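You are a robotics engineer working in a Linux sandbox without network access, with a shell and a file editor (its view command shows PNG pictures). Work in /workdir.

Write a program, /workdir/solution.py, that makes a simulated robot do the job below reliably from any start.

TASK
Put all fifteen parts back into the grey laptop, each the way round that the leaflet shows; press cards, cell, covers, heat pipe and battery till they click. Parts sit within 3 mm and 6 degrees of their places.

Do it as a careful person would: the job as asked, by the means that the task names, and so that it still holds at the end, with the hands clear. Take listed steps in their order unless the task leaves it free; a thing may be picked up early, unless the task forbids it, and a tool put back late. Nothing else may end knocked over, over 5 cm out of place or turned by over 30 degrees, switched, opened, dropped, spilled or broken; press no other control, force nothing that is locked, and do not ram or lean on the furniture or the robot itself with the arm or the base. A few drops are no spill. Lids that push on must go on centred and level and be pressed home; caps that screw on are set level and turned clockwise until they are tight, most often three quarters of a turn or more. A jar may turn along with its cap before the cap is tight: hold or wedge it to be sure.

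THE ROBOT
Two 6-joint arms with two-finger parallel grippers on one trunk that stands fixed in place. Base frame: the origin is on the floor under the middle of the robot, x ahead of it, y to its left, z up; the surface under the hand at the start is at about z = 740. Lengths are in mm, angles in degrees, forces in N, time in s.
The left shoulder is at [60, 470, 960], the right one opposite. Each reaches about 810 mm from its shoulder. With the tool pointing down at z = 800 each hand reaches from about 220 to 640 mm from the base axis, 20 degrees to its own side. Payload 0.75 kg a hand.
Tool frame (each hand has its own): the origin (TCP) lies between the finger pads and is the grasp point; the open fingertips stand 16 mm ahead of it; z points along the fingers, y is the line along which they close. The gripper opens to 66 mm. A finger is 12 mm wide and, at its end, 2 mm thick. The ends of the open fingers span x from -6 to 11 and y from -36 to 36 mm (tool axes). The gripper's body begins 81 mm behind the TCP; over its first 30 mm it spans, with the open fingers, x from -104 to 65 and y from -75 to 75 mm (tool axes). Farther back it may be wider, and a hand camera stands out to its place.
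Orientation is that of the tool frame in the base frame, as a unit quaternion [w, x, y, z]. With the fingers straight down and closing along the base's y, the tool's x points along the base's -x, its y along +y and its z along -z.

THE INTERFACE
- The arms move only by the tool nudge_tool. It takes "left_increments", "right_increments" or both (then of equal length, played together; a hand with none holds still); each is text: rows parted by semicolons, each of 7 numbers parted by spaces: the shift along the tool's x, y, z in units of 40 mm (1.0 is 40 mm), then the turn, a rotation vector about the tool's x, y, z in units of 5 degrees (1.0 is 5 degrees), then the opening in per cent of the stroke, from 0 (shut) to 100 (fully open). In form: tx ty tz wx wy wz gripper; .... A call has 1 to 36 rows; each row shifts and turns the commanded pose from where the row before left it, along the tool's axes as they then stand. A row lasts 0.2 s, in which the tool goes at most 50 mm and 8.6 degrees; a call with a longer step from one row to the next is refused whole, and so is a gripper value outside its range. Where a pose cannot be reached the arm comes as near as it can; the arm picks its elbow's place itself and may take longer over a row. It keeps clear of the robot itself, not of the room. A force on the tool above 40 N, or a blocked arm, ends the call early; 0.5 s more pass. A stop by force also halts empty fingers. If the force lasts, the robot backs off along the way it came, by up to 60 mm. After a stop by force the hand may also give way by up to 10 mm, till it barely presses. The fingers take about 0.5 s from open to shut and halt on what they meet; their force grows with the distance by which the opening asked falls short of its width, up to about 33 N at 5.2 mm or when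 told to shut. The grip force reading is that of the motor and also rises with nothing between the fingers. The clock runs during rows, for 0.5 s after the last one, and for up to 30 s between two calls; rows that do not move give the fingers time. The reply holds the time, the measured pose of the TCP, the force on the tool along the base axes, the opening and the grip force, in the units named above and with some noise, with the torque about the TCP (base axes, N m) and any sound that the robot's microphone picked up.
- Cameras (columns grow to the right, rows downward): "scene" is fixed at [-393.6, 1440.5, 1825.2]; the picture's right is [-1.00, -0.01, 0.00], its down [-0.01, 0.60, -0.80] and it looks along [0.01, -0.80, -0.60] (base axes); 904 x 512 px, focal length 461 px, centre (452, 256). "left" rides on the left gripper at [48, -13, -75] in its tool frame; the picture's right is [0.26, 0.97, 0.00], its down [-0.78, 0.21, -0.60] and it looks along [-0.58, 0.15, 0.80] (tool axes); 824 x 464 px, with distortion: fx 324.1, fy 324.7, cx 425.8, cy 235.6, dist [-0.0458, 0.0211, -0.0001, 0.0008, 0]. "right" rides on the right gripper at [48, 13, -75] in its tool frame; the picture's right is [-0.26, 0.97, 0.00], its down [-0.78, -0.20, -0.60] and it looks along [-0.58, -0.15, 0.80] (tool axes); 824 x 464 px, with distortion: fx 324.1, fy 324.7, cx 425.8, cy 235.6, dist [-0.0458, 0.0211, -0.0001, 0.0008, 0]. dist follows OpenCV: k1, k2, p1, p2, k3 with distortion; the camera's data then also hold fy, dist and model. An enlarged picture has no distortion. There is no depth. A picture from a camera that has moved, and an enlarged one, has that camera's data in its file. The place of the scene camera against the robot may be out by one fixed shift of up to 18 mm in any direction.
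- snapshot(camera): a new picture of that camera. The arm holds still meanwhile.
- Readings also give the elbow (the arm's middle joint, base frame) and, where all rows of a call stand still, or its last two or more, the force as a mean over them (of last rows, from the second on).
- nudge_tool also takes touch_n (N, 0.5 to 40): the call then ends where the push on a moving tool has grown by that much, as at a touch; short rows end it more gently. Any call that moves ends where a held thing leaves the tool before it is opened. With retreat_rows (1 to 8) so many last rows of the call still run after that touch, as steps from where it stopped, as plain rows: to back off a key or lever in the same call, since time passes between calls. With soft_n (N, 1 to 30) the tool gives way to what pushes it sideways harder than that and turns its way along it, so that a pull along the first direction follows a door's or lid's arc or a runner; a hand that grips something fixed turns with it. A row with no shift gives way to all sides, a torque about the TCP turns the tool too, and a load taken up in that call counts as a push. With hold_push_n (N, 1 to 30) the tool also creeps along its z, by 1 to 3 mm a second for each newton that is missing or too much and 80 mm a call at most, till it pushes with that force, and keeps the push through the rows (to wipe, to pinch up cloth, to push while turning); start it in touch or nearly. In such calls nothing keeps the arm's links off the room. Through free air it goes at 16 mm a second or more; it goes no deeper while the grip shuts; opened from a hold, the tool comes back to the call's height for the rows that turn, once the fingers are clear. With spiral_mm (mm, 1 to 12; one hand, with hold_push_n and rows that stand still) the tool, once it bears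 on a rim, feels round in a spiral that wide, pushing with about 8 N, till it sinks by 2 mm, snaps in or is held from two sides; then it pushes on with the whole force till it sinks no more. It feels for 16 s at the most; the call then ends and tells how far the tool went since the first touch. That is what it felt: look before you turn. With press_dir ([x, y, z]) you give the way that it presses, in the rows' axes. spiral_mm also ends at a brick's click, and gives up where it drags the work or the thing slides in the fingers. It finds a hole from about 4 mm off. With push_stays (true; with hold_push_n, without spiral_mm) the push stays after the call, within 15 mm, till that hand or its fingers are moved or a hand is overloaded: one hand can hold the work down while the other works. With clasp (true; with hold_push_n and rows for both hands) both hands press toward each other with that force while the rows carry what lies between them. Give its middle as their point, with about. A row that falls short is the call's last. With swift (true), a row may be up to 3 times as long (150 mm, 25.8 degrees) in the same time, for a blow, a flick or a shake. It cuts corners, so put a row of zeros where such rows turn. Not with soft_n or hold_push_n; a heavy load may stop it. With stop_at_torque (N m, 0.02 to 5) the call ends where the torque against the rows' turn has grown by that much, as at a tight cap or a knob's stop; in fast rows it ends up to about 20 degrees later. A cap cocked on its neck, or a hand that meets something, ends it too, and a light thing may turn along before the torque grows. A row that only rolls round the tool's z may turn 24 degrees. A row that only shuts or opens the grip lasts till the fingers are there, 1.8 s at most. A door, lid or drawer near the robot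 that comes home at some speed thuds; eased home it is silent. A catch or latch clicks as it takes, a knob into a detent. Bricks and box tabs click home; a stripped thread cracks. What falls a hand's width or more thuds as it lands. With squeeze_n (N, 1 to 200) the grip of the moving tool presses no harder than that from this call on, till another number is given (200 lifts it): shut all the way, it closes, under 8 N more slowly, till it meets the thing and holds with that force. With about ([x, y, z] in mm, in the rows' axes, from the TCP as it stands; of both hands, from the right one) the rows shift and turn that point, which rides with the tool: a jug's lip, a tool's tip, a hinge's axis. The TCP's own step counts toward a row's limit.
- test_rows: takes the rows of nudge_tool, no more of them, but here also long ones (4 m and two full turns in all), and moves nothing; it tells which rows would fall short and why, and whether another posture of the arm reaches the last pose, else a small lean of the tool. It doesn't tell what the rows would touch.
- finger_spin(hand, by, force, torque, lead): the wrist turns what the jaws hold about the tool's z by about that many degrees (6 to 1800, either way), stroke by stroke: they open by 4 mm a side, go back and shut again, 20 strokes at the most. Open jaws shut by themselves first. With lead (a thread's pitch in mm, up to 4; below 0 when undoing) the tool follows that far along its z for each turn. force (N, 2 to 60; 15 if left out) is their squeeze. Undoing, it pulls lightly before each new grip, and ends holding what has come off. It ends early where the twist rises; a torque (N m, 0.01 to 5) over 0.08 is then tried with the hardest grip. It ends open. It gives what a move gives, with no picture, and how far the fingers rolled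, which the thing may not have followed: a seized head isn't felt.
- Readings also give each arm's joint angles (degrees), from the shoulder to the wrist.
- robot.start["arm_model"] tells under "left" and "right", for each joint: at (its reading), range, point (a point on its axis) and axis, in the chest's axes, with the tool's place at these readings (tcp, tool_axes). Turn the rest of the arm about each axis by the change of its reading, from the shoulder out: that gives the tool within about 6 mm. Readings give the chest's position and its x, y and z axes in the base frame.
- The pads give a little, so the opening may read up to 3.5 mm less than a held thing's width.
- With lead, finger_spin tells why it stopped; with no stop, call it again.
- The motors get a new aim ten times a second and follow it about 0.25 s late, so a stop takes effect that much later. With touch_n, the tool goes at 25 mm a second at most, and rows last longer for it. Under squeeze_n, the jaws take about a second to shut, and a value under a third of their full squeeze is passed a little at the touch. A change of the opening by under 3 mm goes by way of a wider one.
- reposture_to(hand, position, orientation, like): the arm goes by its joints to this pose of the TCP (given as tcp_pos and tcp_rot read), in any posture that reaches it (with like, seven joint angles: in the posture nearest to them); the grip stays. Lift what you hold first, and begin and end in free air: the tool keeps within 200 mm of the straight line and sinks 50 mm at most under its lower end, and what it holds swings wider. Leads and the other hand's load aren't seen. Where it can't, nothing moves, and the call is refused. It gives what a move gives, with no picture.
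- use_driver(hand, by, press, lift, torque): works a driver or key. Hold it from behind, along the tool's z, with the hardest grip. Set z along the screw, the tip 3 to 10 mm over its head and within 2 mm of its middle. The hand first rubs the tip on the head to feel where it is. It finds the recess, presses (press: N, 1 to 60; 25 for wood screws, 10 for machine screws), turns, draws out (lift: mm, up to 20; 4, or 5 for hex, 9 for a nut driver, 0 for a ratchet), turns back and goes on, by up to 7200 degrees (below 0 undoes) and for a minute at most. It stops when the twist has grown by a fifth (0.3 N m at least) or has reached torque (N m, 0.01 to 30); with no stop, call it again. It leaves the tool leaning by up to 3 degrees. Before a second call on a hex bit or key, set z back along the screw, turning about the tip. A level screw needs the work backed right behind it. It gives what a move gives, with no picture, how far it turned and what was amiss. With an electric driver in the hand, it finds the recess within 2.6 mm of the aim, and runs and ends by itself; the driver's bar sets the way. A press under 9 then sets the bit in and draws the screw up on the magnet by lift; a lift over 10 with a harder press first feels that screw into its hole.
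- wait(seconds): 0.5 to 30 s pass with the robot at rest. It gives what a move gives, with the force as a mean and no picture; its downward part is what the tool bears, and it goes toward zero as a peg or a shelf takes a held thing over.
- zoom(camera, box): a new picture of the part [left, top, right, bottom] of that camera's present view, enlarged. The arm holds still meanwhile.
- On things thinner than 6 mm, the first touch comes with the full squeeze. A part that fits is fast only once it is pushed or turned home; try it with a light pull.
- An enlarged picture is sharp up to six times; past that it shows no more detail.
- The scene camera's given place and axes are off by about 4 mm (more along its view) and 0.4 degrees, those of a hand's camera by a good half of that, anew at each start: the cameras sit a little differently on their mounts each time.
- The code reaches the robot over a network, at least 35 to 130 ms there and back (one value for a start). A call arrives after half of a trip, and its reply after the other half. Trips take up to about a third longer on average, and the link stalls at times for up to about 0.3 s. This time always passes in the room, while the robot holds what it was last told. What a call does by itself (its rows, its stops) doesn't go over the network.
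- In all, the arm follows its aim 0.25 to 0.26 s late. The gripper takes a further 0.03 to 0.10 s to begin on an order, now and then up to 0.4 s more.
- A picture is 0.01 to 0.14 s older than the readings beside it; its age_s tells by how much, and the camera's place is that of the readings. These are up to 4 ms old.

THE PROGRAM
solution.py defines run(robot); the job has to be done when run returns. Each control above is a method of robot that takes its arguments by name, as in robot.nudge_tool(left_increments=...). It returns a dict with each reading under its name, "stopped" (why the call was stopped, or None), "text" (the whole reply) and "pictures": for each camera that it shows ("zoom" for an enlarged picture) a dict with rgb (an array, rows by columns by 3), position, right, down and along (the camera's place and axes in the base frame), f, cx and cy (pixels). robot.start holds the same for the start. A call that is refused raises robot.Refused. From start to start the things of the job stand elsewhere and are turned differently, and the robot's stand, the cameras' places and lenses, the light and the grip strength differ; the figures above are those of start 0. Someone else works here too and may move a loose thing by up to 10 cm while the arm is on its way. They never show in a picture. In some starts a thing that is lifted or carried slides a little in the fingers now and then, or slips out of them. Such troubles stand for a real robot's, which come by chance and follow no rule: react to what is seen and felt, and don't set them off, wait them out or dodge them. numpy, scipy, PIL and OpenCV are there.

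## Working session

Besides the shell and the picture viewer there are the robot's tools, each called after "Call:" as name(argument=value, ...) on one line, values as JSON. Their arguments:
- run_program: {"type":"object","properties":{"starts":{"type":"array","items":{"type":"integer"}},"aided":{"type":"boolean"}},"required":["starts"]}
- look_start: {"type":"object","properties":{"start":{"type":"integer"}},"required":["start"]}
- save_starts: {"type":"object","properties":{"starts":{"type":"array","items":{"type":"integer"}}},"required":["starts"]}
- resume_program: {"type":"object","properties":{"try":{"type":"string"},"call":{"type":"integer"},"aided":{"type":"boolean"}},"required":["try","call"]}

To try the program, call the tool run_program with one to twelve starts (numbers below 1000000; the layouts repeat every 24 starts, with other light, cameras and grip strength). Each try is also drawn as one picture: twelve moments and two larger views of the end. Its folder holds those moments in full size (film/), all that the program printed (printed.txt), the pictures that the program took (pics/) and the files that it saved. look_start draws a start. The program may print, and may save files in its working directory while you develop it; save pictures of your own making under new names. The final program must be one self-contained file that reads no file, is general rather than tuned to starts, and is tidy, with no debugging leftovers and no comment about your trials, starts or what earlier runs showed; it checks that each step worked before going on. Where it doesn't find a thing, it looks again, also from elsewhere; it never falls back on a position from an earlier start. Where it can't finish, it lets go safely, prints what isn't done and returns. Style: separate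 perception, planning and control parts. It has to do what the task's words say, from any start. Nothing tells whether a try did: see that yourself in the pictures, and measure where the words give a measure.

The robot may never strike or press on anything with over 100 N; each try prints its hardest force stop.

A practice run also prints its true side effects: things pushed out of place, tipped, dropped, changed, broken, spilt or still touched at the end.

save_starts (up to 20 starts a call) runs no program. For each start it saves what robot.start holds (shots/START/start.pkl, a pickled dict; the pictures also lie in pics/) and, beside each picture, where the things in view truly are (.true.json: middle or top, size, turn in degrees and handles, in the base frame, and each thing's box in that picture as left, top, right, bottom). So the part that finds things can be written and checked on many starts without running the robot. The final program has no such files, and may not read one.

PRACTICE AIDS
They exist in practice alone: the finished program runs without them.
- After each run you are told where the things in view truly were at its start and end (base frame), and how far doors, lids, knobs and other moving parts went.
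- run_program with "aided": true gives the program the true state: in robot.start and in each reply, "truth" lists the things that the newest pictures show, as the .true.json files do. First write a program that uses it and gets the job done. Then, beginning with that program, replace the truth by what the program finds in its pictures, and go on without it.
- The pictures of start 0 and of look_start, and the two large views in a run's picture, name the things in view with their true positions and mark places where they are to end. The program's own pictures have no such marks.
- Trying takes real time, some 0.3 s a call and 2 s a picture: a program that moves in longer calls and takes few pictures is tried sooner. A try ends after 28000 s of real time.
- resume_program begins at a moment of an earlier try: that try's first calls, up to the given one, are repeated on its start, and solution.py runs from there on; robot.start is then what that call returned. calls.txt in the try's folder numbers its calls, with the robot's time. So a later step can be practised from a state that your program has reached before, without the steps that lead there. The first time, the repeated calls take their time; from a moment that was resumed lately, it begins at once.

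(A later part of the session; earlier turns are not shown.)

View /tmp/v/a.png

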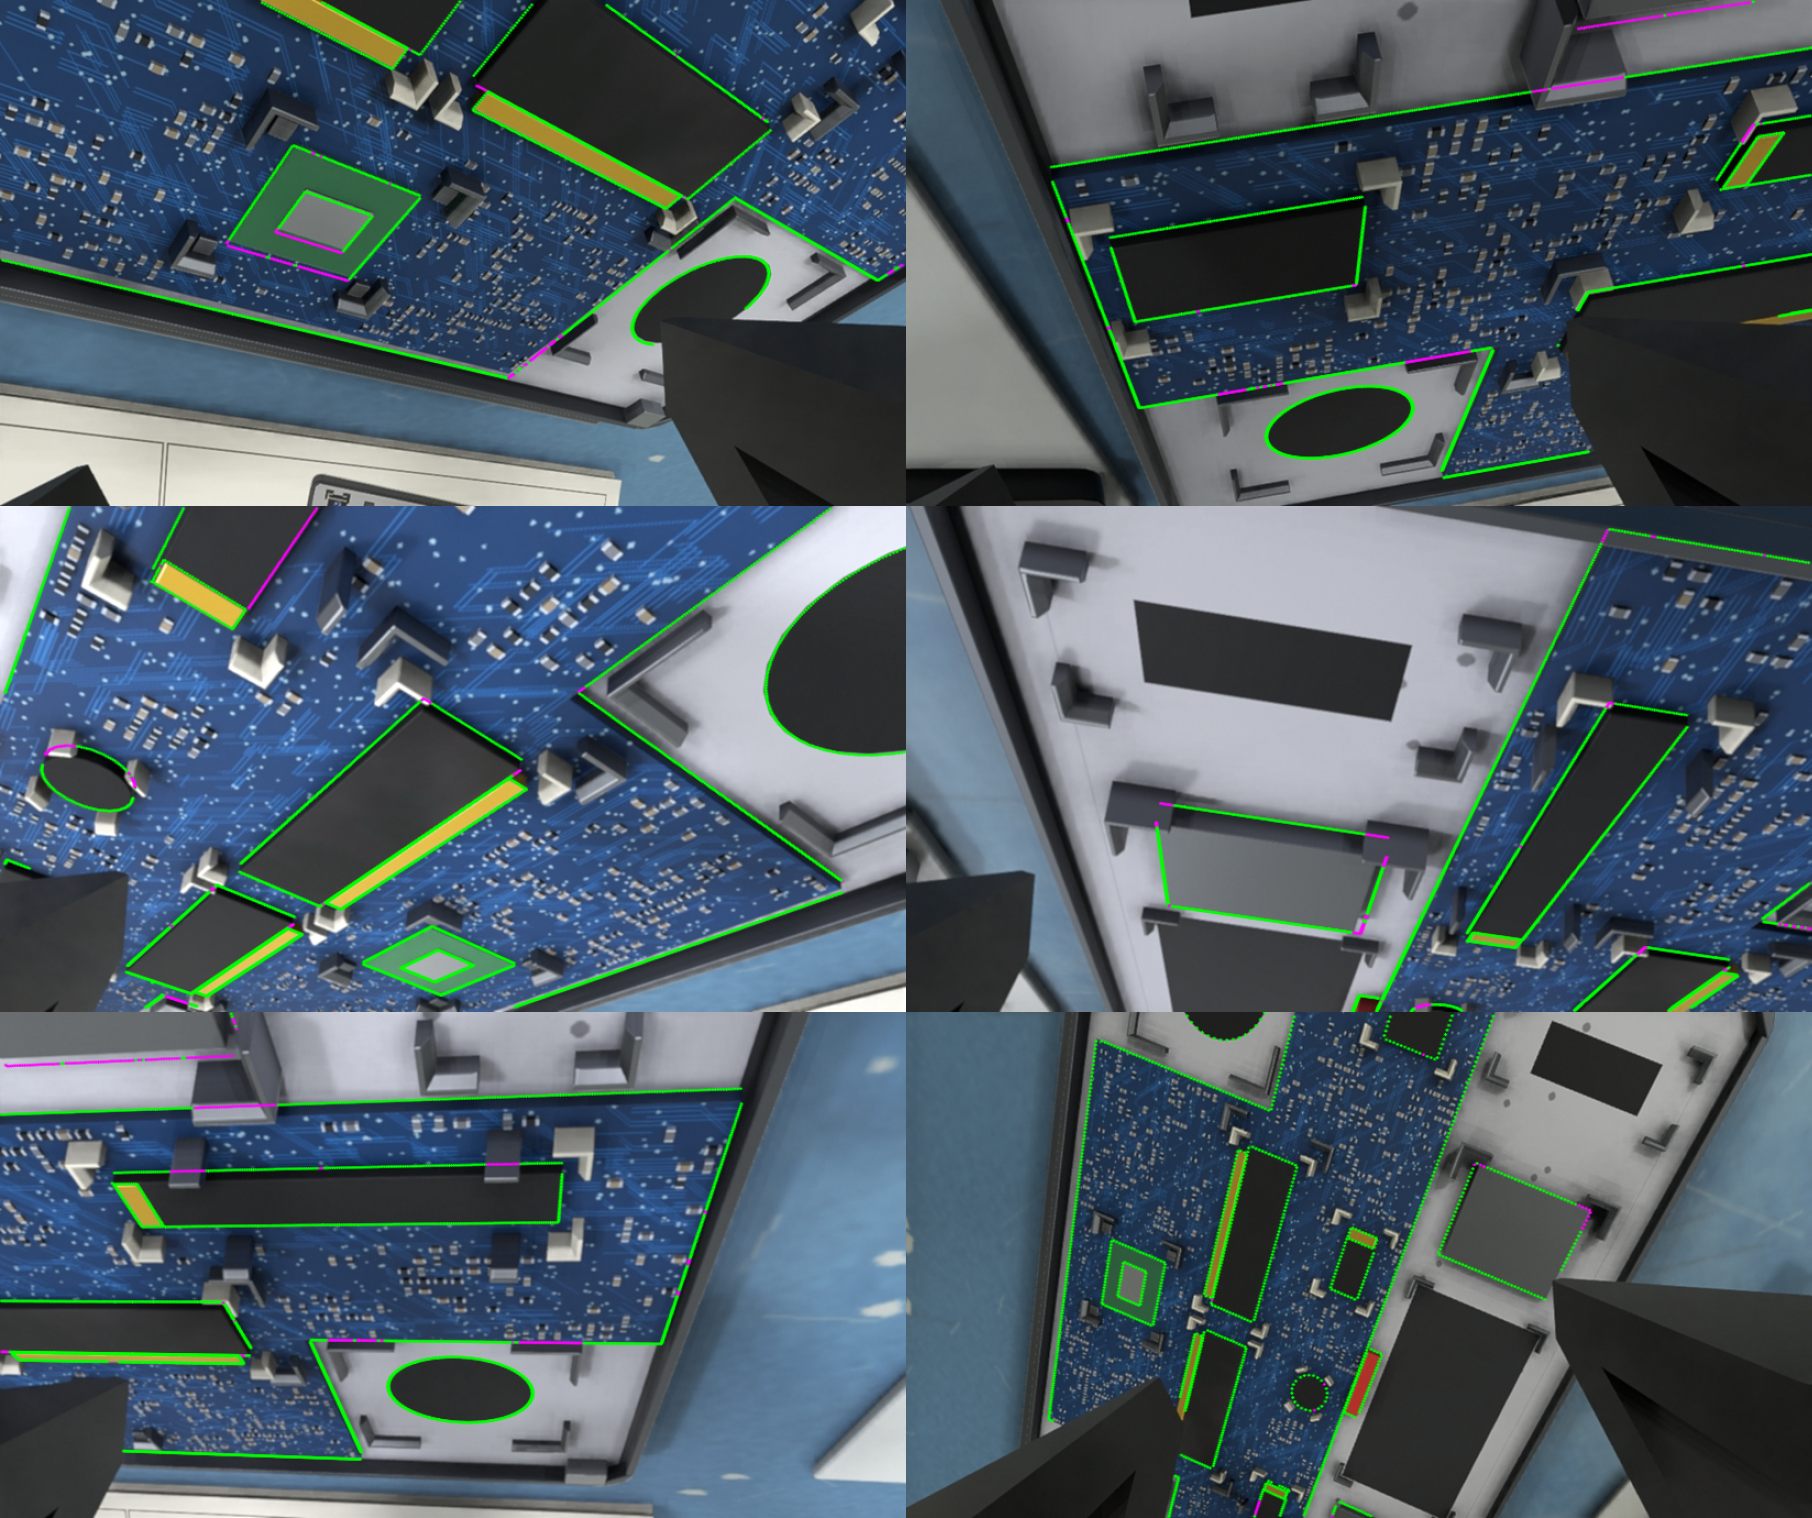

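```bash
cd /workdir; ls; wc -l src/*.py dev/*.py; cat src/00_head.py src/10_models.py
```

```text
dev
pics
runs
shots
solution.py
src
start0
   71 src/00_head.py
  125 src/10_models.py
   49 src/20_kin.py
  232 src/30_vision.py
   64 src/35_calib.py
   46 src/50_plan.py
   73 src/60_control.py
   59 dev/ba.py
   38 dev/base.py
  124 dev/core0.py
   13 dev/e1.py
   12 dev/e2.py
   29 dev/e3.py
   26 dev/e4.py
   46 dev/e5.py
   35 dev/fitguide.py
   37 dev/fitlap.py
   20 dev/guides.py
   14 dev/hook.py
   50 dev/kin.py
   48 dev/lib.py
   14 dev/lm.py
   26 dev/mkmap.py
   16 dev/mont.py
   16 dev/ortho_scene.py
   19 dev/partortho.py
   17 dev/partortho2.py
   35 dev/refine.py
    7 dev/truth.py
   28 dev/vis.py
   26 dev/x1.py
 1415 total
"""Refit the fifteen parts of an opened laptop with a two-armed robot.

Layout: geometry, models, perception, planning, control, the job.
Lengths are in mm and angles in degrees. A pose is a 4x4 matrix; a_b maps frame b into frame a.
"""
import functools
import itertools
import math
from dataclasses import dataclass, field

import cv2
import numpy as np
import scipy.fft
from scipy.optimize import least_squares
from scipy.spatial.transform import Rotation


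class Trouble(Exception):
    """A step did not work out."""


# ---------------------------------------------------------------- geometry

def pose(position=(0, 0, 0), rotation=None):
    matrix = np.eye(4)
    matrix[:3, 3] = position
    if rotation is not None:
        matrix[:3, :3] = rotation
    return matrix


def shift(x=0.0, y=0.0, z=0.0):
    return pose((x, y, z))


def turn(x=0.0, y=0.0, z=0.0):
    """The pose that turns by the rotation vector (x, y, z)."""
    return pose(rotation=Rotation.from_rotvec([x, y, z], degrees=True).as_matrix())


def inv(a):
    return pose(-a[:3, :3].T @ a[:3, 3], a[:3, :3].T)


def apply(a, points):
    return np.asarray(points, float) @ a[:3, :3].T + a[:3, 3]


def rotvec(a):
    return Rotation.from_matrix(a[:3, :3]).as_rotvec(degrees=True)


def yaw_of(a):
    return np.degrees(np.arctan2(a[1, 0] - a[0, 1], a[0, 0] + a[1, 1]))


def tilt_of(a):
    return np.degrees(np.arccos(np.clip(a[2, 2], -1, 1)))


def levelled(a):
    return shift(*a[:3, 3]) @ turn(z=yaw_of(a))


def wrap(angle, period=360.0):
    return (angle + period / 2) % period - period / 2


def norm(vector):
    return float(np.linalg.norm(vector))


# ---------------------------------------------------------------- models

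BLACK, GREY, PALE, WHITE = (44, 44, 46), (120, 122, 125), (178, 178, 174), (215, 215, 218)
GOLD, ORANGE, RED, COPPER = (205, 165, 60), (225, 140, 35), (190, 50, 48), (190, 115, 68)
GREEN, DARK_GREEN, BLUE, NAVY = (35, 110, 60), (45, 85, 52), (25, 75, 150), (48, 78, 130)


@dataclass
class Prism:
    """An upright piece of one colour with a convex, anticlockwise outline."""
    outline: np.ndarray
    low: float
    high: float
    colour: tuple
    traced: bool = True

    def corners(self):
        return np.vstack([np.c_[self.outline, np.full(len(self.outline), z)] for z in (self.high, self.low)])

    def moved(self, by):
        outline = apply(levelled(by), np.c_[self.outline, np.zeros(len(self.outline))])[:, :2]
        return Prism(outline, self.low + by[2, 3], self.high + by[2, 3], self.colour, self.traced)


def block(x0, x1, y0, y1, low, high, colour, traced=True):
    (x0, x1), (y0, y1) = sorted((x0, x1)), sorted((y0, y1))
    return Prism(np.array([[x0, y0], [x1, y0], [x1, y1], [x0, y1]], float), low, high, colour, traced)


def disc(x, y, radius, low, high, colour):
    angles = np.linspace(0, 2 * np.pi, int(8 + 2 * radius), endpoint=False)
    return Prism(np.c_[x + radius * np.cos(angles), y + radius * np.sin(angles)], low, high, colour)


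def strip(line, width, low, high, colour):
    """The prisms of a band that follows a line of points."""
    line = np.array(line, float)
    steps = np.diff(line, axis=0)
    normals = steps[:, ::-1] * [-1, 1] / np.linalg.norm(steps, axis=1, keepdims=True)
    before, after = np.vstack([normals[:1], normals]), np.vstack([normals, normals[-1:]])
    out = width / 2 * (before + after) / (1 + (before * after).sum(1, keepdims=True))
    return [Prism(np.array([line[k] - out[k], line[k + 1] - out[k + 1], line[k + 1] + out[k + 1], line[k] + out[k]]),
                  low, high, colour) for k in range(len(steps))]


@dataclass(eq=False)
class Model:
    """A thing's shape in its own frame: x to the right and y away as it lies in the laptop, z up from its foot."""
    name: str
    size: tuple
    prisms: list
    period: float = 360.0

    def corners(self):
        return np.vstack([prism.corners() for prism in self.prisms])

    @property
    def radius(self):
        return math.hypot(*self.size[:2]) / 2


TOUCHPAD = Model('touchpad', (96, 54, 4), [
    block(-48, 48, -27, 27, 0, 2.4, DARK_GREEN), block(-11, 11, 15, 20, 2.4, 4, WHITE),
    block(-9, 9, 20, 27, 2.4, 2.8, ORANGE), block(-38.5, -30.5, -4, 4, 2.4, 3.4, BLACK)])
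SPEAKER = Model('speaker', (24, 62, 10), [
    block(-12, 12, -31, 31, 0, 9.6, BLACK), block(-8, 8, -17.3, 17.3, 9.6, 9.8, GREY),
    *[disc(0, y, 4.3, 9.6, 10, (60, 100, 190)) for y in (-25.5, 25.5)]], period=180.0)
FAN = Model('fan', (54, 54, 9), [
    Prism(np.array([[-20, -27], [20, -27], [25, -25], [27, -20], [27, 27], [-27, 27], [-27, -20], [-25, -25]], float),
          0, 8.8, BLACK),
    block(-25.5, 25.5, 21.5, 27, 8.8, 9, ORANGE), disc(0, -2, 9, 8.9, 9, (170, 182, 190))])
MEMORY = Model('memory module', (70, 30, 4), [
    block(-35, 35, -15, 15, 0, 2.4, GREEN), block(-34.5, 34.5, 11, 15, 2.4, 2.5, GOLD),
    block(-31, -21, -11, 7, 2.4, 3.8, BLACK), block(-18, -8, -11, 7, 2.4, 3.8, BLACK),
    block(-3.5, 33, -11, 7, 3.7, 3.8, WHITE)])
PORT_BOARD = Model('port board', (44, 30, 8), [
    block(-22, 22, -15, 15, 0, 2.4, RED), block(-16, -7, -4.5, 4.5, 2.4, 3.6, BLACK),
    block(8, 22, 1, 14, 2.4, 8, (150, 150, 148)), block(8, 22, -14, -1, 2.4, 8, (150, 150, 148))])
WIRELESS = Model('wireless card', (30, 22, 4), [
    block(-15, 15, -11, 11, 0, 2.4, (190, 186, 172)), block(-12, 9, -9.3, 9.3, 2.4, 4, WHITE),
    block(11.5, 15, -10.5, 10.5, 2.4, 2.5, GOLD)])
CELL = Model('clock cell', (20, 20, 3.2), [disc(0, 0, 10, 0, 3.2, (140, 141, 142))], period=0.0)
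DRIVE = Model('drive card', (80, 22, 4), [
    block(-40, 40, -11, 11, 0, 2.4, BLACK), block(-37.5, 15, -10, 10, 3.7, 3.8, WHITE),
    block(36, 40, -10.5, 10.5, 2.4, 2.5, GOLD)])
SHIELD = Model('shield', (160, 40, 8), [
    block(-80, 80, -20, 20, 0, 8, PALE),
    *[disc(6.4 * k, y, 1, 8, 8.01, BLACK) for k in range(-11, 12) for y in (-10, 0, 10)]], period=180.0)
SPREADER = Model('heat spreader', (66, 22, 5), [
    block(-33, 33, -11, 11, 0, 1.8, (10, 35, 80)),
    *[block(-33, 33, y - 1, y + 1, 1.8, 5, BLUE) for y in (-10, -5, 0, 5, 10)]], period=180.0)
PIPE_LINE = [(30.5, 0), (40.5, 3), (67, 23.5), (78, 26.5), (146, 26.5)]
HEAT_PIPE = Model('heat pipe', (293, 52, 10), [
    block(-22, 22, -18, 18, 0, 3, COPPER),
    *strip([(-x, y) for x, y in PIPE_LINE[::-1]] + PIPE_LINE, 10, 5, 9, COPPER)])
BATTERY = Model('battery', (196, 56, 9), [
    block(-98, 98, -28, 28, 0, 8.8, BLACK), block(-15, 15, 19, 28, 8.8, 9, RED),
    block(35, 88, -21, 9.5, 8.8, 8.9, PALE)])

FLOOR, PAD = -2.4, 2.0
LAPTOP = Model('laptop', (340, 241, 20), [
    block(-165, 165, -112, 112, FLOOR, FLOOR, (190, 190, 200), traced=False),
    block(-167, 167, -32.7, 34.8, FLOOR, 0, NAVY), block(-86.4, 86.4, 30, 109.5, FLOOR, 0, NAVY),
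    block(-48, 48, -97, -43, FLOOR, FLOOR + 0.1, (62, 62, 64)), block(-15, 15, -39.6, -33.8, FLOOR, 3.6, RED),
    block(-15, 15, 64, 90, 0, 0.6, (55, 135, 85)), block(-8, 8, 71.5, 82.5, 0.6, 1.4, (160, 162, 168)),
    block(-142.5, -66.5, -21.8, -9.8, 0, PAD, BLACK), block(-71, -66.7, -21.6, -10, PAD, PAD + 0.1, GOLD),
    block(33.4, 59.4, -21.8, -9.8, 0, PAD, BLACK), block(55, 59.2, -21.6, -10, PAD, PAD + 0.1, GOLD),
    disc(-14, -15.7, 8, 0, PAD, BLACK), block(122.2, 162.2, -19.6, 0.4, 0, PAD, BLACK),
    *[prism for s in (-1, 1) for prism in (
        disc(s * 120.9, 65.2, 19, FLOOR, FLOOR + 0.1, BLACK),
        block(s * 129, s * 145, -92, -52, FLOOR, FLOOR + 0.1, BLACK),
        block(s * 62.6, s * 96.3, -92, -47, FLOOR, 2.8, GREY),
        block(s * 6.3, s * 72.3, 18.6, 38.6, 0, PAD, BLACK),
        block(s * 9, s * 69.5, 38.6, 43.5, PAD, PAD + 0.1, GOLD))]])

# One finger as two convex pieces, in the tool's frame with the gripper shut.
FINGER_BLADE = np.array([[5.6, 0, 15.7], [5.6, 1.4, 15.9], [-5, 0, 16.3], [-5, 1.4, 16.3], [17.3, 4.9, -40],
                         [18, 19, -38], [-20, 8, -75], [-20, 24, -75], [17, 24, -75], [17, 8, -75]])
FINGER_ROOT = np.array([[x, y, z] for y in (6, 22.5) for x, z in
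                        ((17.3, -40), (23, -44), (29, -50), (31.5, -58), (29, -66), (24, -76), (5, -76))])


def finger_pieces(gap, pieces=(FINGER_BLADE, FINGER_ROOT)):
    return [(piece + [0, gap / 2, 0]) * [1, side, 1] for piece in pieces for side in (-1, 1)]
```

```bash
cd /workdir; cat src/20_kin.py src/30_vision.py
```

```text
# ---------------------------------------------------------------- kinematics

UPPER_ARM, UPPER_ARM_BEND, FOREARM, HAND = 305.94, 11.31, 300.0, 199.8
SHOULDER = {'left': np.array([60.0, 470.0, 960.0]), 'right': np.array([60.0, -470.0, 960.0])}
SENSE = {'left': -1.0, 'right': 1.0}
LOWEST_JOINTS = np.array([-120.0, -80.0, 24.0, -140.0, 14.0, -168.0])
HIGHEST_JOINTS = np.array([120.0, 67.0, 170.0, 140.0, 120.0, 168.0])


def about_y(angle):
    c, s = math.cos(math.radians(angle)), math.sin(math.radians(angle))
    return np.array([[c, 0, s], [0, 1, 0], [-s, 0, c]])


def about_z(angle):
    c, s = math.cos(math.radians(angle)), math.sin(math.radians(angle))
    return np.array([[c, -s, 0], [s, c, 0], [0, 0, 1]])


def forward(side, q):
    """The tool's pose at the joint angles q."""
    sense = SENSE[side]
    waist = about_z(sense * q[0])
    upper, fore = waist @ about_y(q[1] + UPPER_ARM_BEND), waist @ about_y(q[1] + q[2])
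    tool = fore @ about_z(sense * q[3]) @ about_y(q[4]) @ about_z(sense * q[5])
    return pose(SHOULDER[side] + UPPER_ARM * upper[:, 2] + FOREARM * fore[:, 2] + HAND * tool[:, 2], tool)


def inverse(side, tool):
    """The joint angles (elbow up, wrist bent down) for a pose of the tool, or None beyond reach."""
    sense = SENSE[side]
    x, y, z = tool[:3, 3] - HAND * tool[:3, 2] - SHOULDER[side]
    cosine = (x * x + y * y + z * z - UPPER_ARM ** 2 - FOREARM ** 2) / (2 * UPPER_ARM * FOREARM)
    if abs(cosine) > 1:
        return None
    bend = math.acos(cosine)
    waist = math.degrees(math.atan2(y, x))
    upper = math.atan2(math.hypot(x, y), z) - math.atan2(FOREARM * math.sin(bend), UPPER_ARM + FOREARM * cosine)
    wrist = (about_z(waist) @ about_y(math.degrees(upper + bend))).T @ tool[:3, :3]
    return np.array([sense * waist, math.degrees(upper) - UPPER_ARM_BEND, math.degrees(bend) + UPPER_ARM_BEND,
                     sense * math.degrees(math.atan2(wrist[1, 2], wrist[0, 2])),
                     math.degrees(math.acos(min(wrist[2, 2], 1.0))),
                     sense * math.degrees(math.atan2(wrist[2, 1], -wrist[2, 0]))])


def facing(heading, pitch):
    """A downward tool with its camera toward heading, leaning so that the camera rises with pitch."""
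    return pose(rotation=about_z(heading) @ np.diag([1.0, -1.0, -1.0]) @ about_y(pitch))

# ---------------------------------------------------------------- perception: pictures and edges

def camera_pose(picture):
    axes = np.array([picture['right'], picture['down'], picture['along']]).T
    return pose(picture['position'], Rotation.from_matrix(axes).as_matrix())


def lens_matrix(picture):
    f = picture['f']
    return np.array([[f, 0, picture['cx'] - 0.5], [0, picture.get('fy', f), picture['cy'] - 0.5], [0, 0, 1]])


def project(lens, camera_thing, points):
    rays = apply(camera_thing, points) @ lens.T
    return rays[..., :2] / np.maximum(rays[..., 2:], 2.0)


def sample(image, pixels, mode=cv2.INTER_LINEAR, beyond=0):
    return cv2.remap(image, np.ascontiguousarray(pixels, np.float32), None, mode, borderValue=beyond)


def paint(image, pixels, value):
    cv2.fillConvexPoly(image, cv2.convexHull((np.clip(pixels, -8000, 8000) * 16).astype(np.int32)), value, shift=4)


class View:
    """An undistorted picture from a hand's camera, with the state of the arm that took it."""

    def __init__(self, picture, arm, joints, gap):
        self.image, self.lens = np.asarray(picture['rgb'], np.float32), lens_matrix(picture)
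        self.arm, self.joints, self.gap = arm, joints, gap
        self.locate()

    def locate(self):
        """Work out the camera's pose and what the fingers hide from the arm's present calibration."""
        self.tool = forward(self.arm.side, self.joints + self.arm.offsets)
        self.camera = self.tool @ self.arm.mount
        hidden = np.zeros(self.image.shape[:2], np.uint8)
        for piece in finger_pieces(self.gap):
            paint(hidden, project(self.lens, inv(self.arm.mount), piece), 1)
        self.hidden = cv2.dilate(hidden, np.ones((7, 7)))

    def pixels(self, world_thing, points):
        return project(self.lens, inv(self.camera) @ world_thing, points)

    def labels(self, prisms, world_thing, covers=()):
        """Per pixel, the number of the prism seen there: -1 for none, -2 where something is in the way."""
        labels = np.full(self.hidden.shape, -1, np.int16)
        for k in np.argsort([prism.high for prism in prisms], kind='stable'):
            paint(labels, self.pixels(world_thing, prisms[k].corners()), int(k))
        for model, world_cover in covers:
            for prism in model.prisms:
                paint(labels, self.pixels(world_cover, prism.corners()), -2)
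        labels[self.hidden > 0] = -2
        return labels


@dataclass
class Edges:
    """Points on the edges that a thing should show in a picture."""
    points: np.ndarray
    pixels: np.ndarray
    normals: np.ndarray
    contrasts: np.ndarray   # expected colour step from outside to inside; zero where it is unknown
    lengths: np.ndarray


def expected_edges(view, prisms, world_thing, covers=()):
    labels = view.labels(prisms, world_thing, covers)
    eye = (inv(world_thing) @ view.camera)[:3, 3]
    spacing = 3 * eye[2] / view.lens[0, 0]
    colours = np.array([prism.colour for prism in prisms], float)
    rows = []
    for k, prism in enumerate(prisms):
        if not prism.traced:
            continue
        sides = np.roll(prism.outline, -1, 0) - prism.outline
        lengths = np.linalg.norm(sides, axis=1)
        counts = np.maximum(1, lengths // spacing).astype(int)
        side = np.repeat(np.arange(len(sides)), counts)
        share = (np.arange(len(side)) - (np.cumsum(counts) - counts)[side] + 0.5) / counts[side]
        start, along = prism.outline[side], sides[side] / lengths[side, None]
        flank = ((eye[:2] - start) * along[:, ::-1] * [1, -1]).sum(1) > 0
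        height = np.where(flank & (colours[k].mean() < 135), prism.low, prism.high)
        rows.append(np.c_[start + share[:, None] * sides[side], height, along, np.zeros(len(side)),
                          np.full(len(side), k), (lengths / counts)[side], flank & (height > prism.low + 0.5)])
    rows = np.vstack(rows)
    points, owner, rim = rows[:, :3], rows[:, 6].astype(int), rows[:, 8] > 0
    pixels = view.pixels(world_thing, points)
    along = view.pixels(world_thing, points + 0.1 * rows[:, 3:6]) - pixels
    normals = along[:, ::-1] * [-1, 1] / np.linalg.norm(along, axis=1, keepdims=True).clip(1e-9)
    inner, outer, far = sample(labels, pixels[:, None] + np.array([-1.5, 2, 5])[:, None] * normals[:, None],
                               cv2.INTER_NEAREST, -2).T
    beside = np.where((rim & (outer == owner))[:, None], 0.6 * colours[owner], colours[outer.clip(0)])
    contrasts = np.where((outer >= 0)[:, None], colours[owner] - beside, 0)
    shown = (inner == owner) & (outer != -2) & (far != -2) & ((outer == -1) | (np.abs(contrasts).max(1) > 12))
    return Edges(points[shown], pixels[shown], normals[shown], contrasts[shown], rows[shown, 7])


def measure_edges(image, edges, reach):
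    """How many pixels farther out each edge truly lies, and whether one was found within reach."""
    steps = np.arange(-reach - 1.5, reach + 1.6, 0.5)
    line = edges.pixels[:, None] + steps[None, :, None] * edges.normals[:, None]
    aside = (edges.normals[:, ::-1] * [1, -1])[:, None]
    profile = sum(sample(image, line + s * aside) for s in (-1, 0, 1)) / 3
    slopes = profile[:, :-4] - profile[:, 4:]
    sizes = np.linalg.norm(edges.contrasts, axis=1, keepdims=True)
    strength = np.where(sizes > 0, np.einsum('nsc,nc->ns', slopes, edges.contrasts / sizes.clip(1e-6)),
                        np.linalg.norm(slopes, axis=2))
    before, middle, after = strength[:, :-2], strength[:, 1:-1], strength[:, 2:]
    peaks = middle * ((middle >= before) & (middle >= after)) * (1 - 0.5 * (steps[3:-3] / reach) ** 2)
    row, best = np.arange(len(peaks)), peaks.argmax(1)
    a, b, c = before[row, best], middle[row, best], after[row, best]
    return steps[best + 3] + 0.25 * (a - c) / np.minimum(a - 2 * b + c, -1e-6), peaks[row, best] > 7


def align(lens, camera_thing, edges, targets, tolerance, camera_guess, spread):
    """The pose that puts the edge points on their target pixels, held to the guess by its spread (mm, degrees)."""
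    for _ in range(4):
        rays = apply(camera_thing, edges.points)
        pixels = project(lens, camera_thing, edges.points)
        misses = ((targets - pixels) * edges.normals).sum(1)
        slant = (edges.normals * (lens[:2, 2] - pixels)).sum(1)
        pull = np.c_[edges.normals * lens[0, 0], slant] / rays[:, 2:] @ camera_thing[:3, :3]
        jacobian = np.c_[pull, np.radians(np.cross(edges.points, pull))]
        noise = np.maximum(0.12 * lens[0, 0] / rays[:, 2], tolerance / 3)
        weights = edges.lengths / 8 / noise ** 2 / (1 + (misses / tolerance) ** 2) ** 2
        back = inv(camera_thing) @ camera_guess
        step = np.linalg.solve(jacobian.T @ (jacobian * weights[:, None]) + np.diag(1 / spread ** 2),
                               jacobian.T @ (weights * misses) + np.r_[back[:3, 3], rotvec(back)] / spread ** 2)
        camera_thing = camera_thing @ shift(*step[:3]) @ turn(*step[3:])
    return camera_thing


@dataclass
class Sighting:
    pose: np.ndarray
    support: float = 0.0    # the share of the expected edges that the picture shows
    length: float = 0.0     # the length of the expected edges


def fit(view, prisms, guess, spread, reach, covers=()):
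    """Refine a thing's pose by its edges, which lie within reach (mm) of where the guess puts them."""
    world_thing, spread = guess, np.array(spread, float)
    scale = view.lens[0, 0] / (inv(guess) @ view.camera)[2, 3]
    finest = max(1.5, 0.6 * scale)
    reaches = np.geomspace(max(reach * scale, finest), finest, 5)
    for pixels in np.round(2 * np.r_[reaches, finest]) / 2:
        edges = expected_edges(view, prisms, world_thing, covers)
        if len(edges.points) < 12:
            return Sighting(guess)
        offsets, found = measure_edges(view.image, edges, pixels)
        targets = edges.pixels + np.where(found, offsets, 1e3)[:, None] * edges.normals
        world_thing = view.camera @ align(view.lens, inv(view.camera) @ world_thing, edges, targets, pixels / 2,
                                          inv(view.camera) @ guess, spread)
    shown = found & (np.abs(offsets) < 0.7 * finest)
    return Sighting(world_thing, edges.lengths[shown].sum() / edges.lengths.sum(), edges.lengths.sum())


def colour_error(view, prisms, world_thing):
    """How far the colours seen on a thing are from its model's, whatever the exposure (0 is a match)."""
    labels = view.labels(prisms, world_thing)
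    ratios, weights = [], []
    for colour in {prism.colour for prism in prisms}:
        seen = view.image[np.isin(labels, [k for k, prism in enumerate(prisms) if prism.colour == colour])]
        if len(seen) > 5:
            ratios.append(np.log((np.median(seen, axis=0) + 25) / (np.array(colour) + 25)))
            weights.append(len(seen) ** 0.5)
    if not ratios:
        return 1.0
    gain = np.clip(np.average(np.mean(ratios, axis=1), weights=weights), -0.35, 0.35)
    return float(np.sqrt(np.average(((np.array(ratios) - gain) ** 2).mean(1), weights=weights)))


# ---------------------------------------------------------------- perception: search

def edge_directions(image, blur, floor):
    """Per pixel, the edge's direction at twice its angle, as a complex number no longer than 1."""
    logs = np.log(image + 25)
    slopes = cv2.Sobel(logs, cv2.CV_32F, 1, 0, scale=1 / 8) + 1j * cv2.Sobel(logs, cv2.CV_32F, 0, 1, scale=1 / 8)
    doubled = (slopes ** 2).sum(2)
    sums = cv2.GaussianBlur(np.dstack([doubled.real, doubled.imag, (np.abs(slopes) ** 2).sum(2)]), (0, 0), blur)
    return (sums[..., 0] + 1j * sums[..., 1]) / (sums[..., 2] + floor ** 2)


@functools.cache
def outline_of(model):
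    """Points on a model's edges as seen from above, with their doubled directions, both as complex numbers."""
    cell = max(0.4, model.radius / 150)
    half = int(model.radius * 1.1 / cell) + 5
    image = np.full((2 * half + 1, 2 * half + 1, 3), 0 if model.prisms[0].colour[0] > 100 else 255, np.float32)
    for prism in sorted(model.prisms, key=lambda prism: prism.high):
        if np.ptp(prism.outline, axis=0).max() > 3:
            paint(image, prism.outline / cell + half, prism.colour)
    directions = edge_directions(image, 0.7, 0.03)
    rows, columns = np.nonzero(np.abs(directions) > 0.7)
    return ((columns - half) + 1j * (rows - half)) * cell, directions[rows, columns] / len(rows)


def candidates(view, model, plane, extent, swing, count):
    """Likely poses of a model that lies on a plane, within extent of its origin and swing of its turn."""
    cell = float(np.clip(model.radius / 40, 0.9, 3.0))
    halves = [int((size + model.radius) / cell) + 3 for size in extent]
    fine = 2 if cell < 2 else 3
    xs, ys = [(np.arange(2 * half * fine) - (fine - 1) / 2) * cell / fine - half * cell for half in halves]
    top = max(prism.high for prism in model.prisms) - 1
    pixels = view.pixels(plane, np.dstack([*np.meshgrid(xs, ys), np.full((len(ys), len(xs)), top)]))
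    shown = cv2.erode(sample(1 - view.hidden, pixels, cv2.INTER_NEAREST), np.ones((2 * fine + 1, 2 * fine + 1)))
    field = (edge_directions(sample(view.image, pixels), 0.8 * fine, 0.035 / fine) * shown)[::fine, ::fine]
    shape = [scipy.fft.next_fast_len(n) for n in field.shape]
    spectrum = scipy.fft.fft2(field.astype(np.complex64), shape)
    points, directions = outline_of(model)
    step, margin = min(6.0, np.degrees(2.5 * cell / model.radius)), int(model.radius / cell)
    swing = min(swing, model.period / 2)
    peaks = []
    for angle in np.linspace(-swing, swing, 1 + 2 * math.ceil(swing / step)):
        spin = np.exp(1j * np.radians(angle))
        template, turned = np.zeros(shape, np.complex64), points * spin / cell
        np.add.at(template, (np.round(turned.imag).astype(int), np.round(turned.real).astype(int)), directions * spin ** 2)
        scores = scipy.fft.ifft2(spectrum * scipy.fft.fft2(template).conj()).real
        scores = scores[margin:field.shape[0] - margin, margin:field.shape[1] - margin]
        for _ in range(3):
            row, column = np.unravel_index(scores.argmax(), scores.shape)
            peaks.append((scores[row, column], xs[(column + margin) * fine], ys[(row + margin) * fine], angle))
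            scores[max(row - 8, 0):row + 9, max(column - 8, 0):column + 9] = -1
    chosen = []
    for score, x, y, angle in sorted(peaks, reverse=True):
        if len(chosen) < count and score > 0.1 and not any(
                math.hypot(x - a, y - b) < 6 * cell and abs(wrap(angle - c, model.period or 1)) < 20 for a, b, c in chosen):
            chosen.append((x, y, angle))
    return [plane @ shift(x, y) @ turn(z=angle) for x, y, angle in chosen]
```

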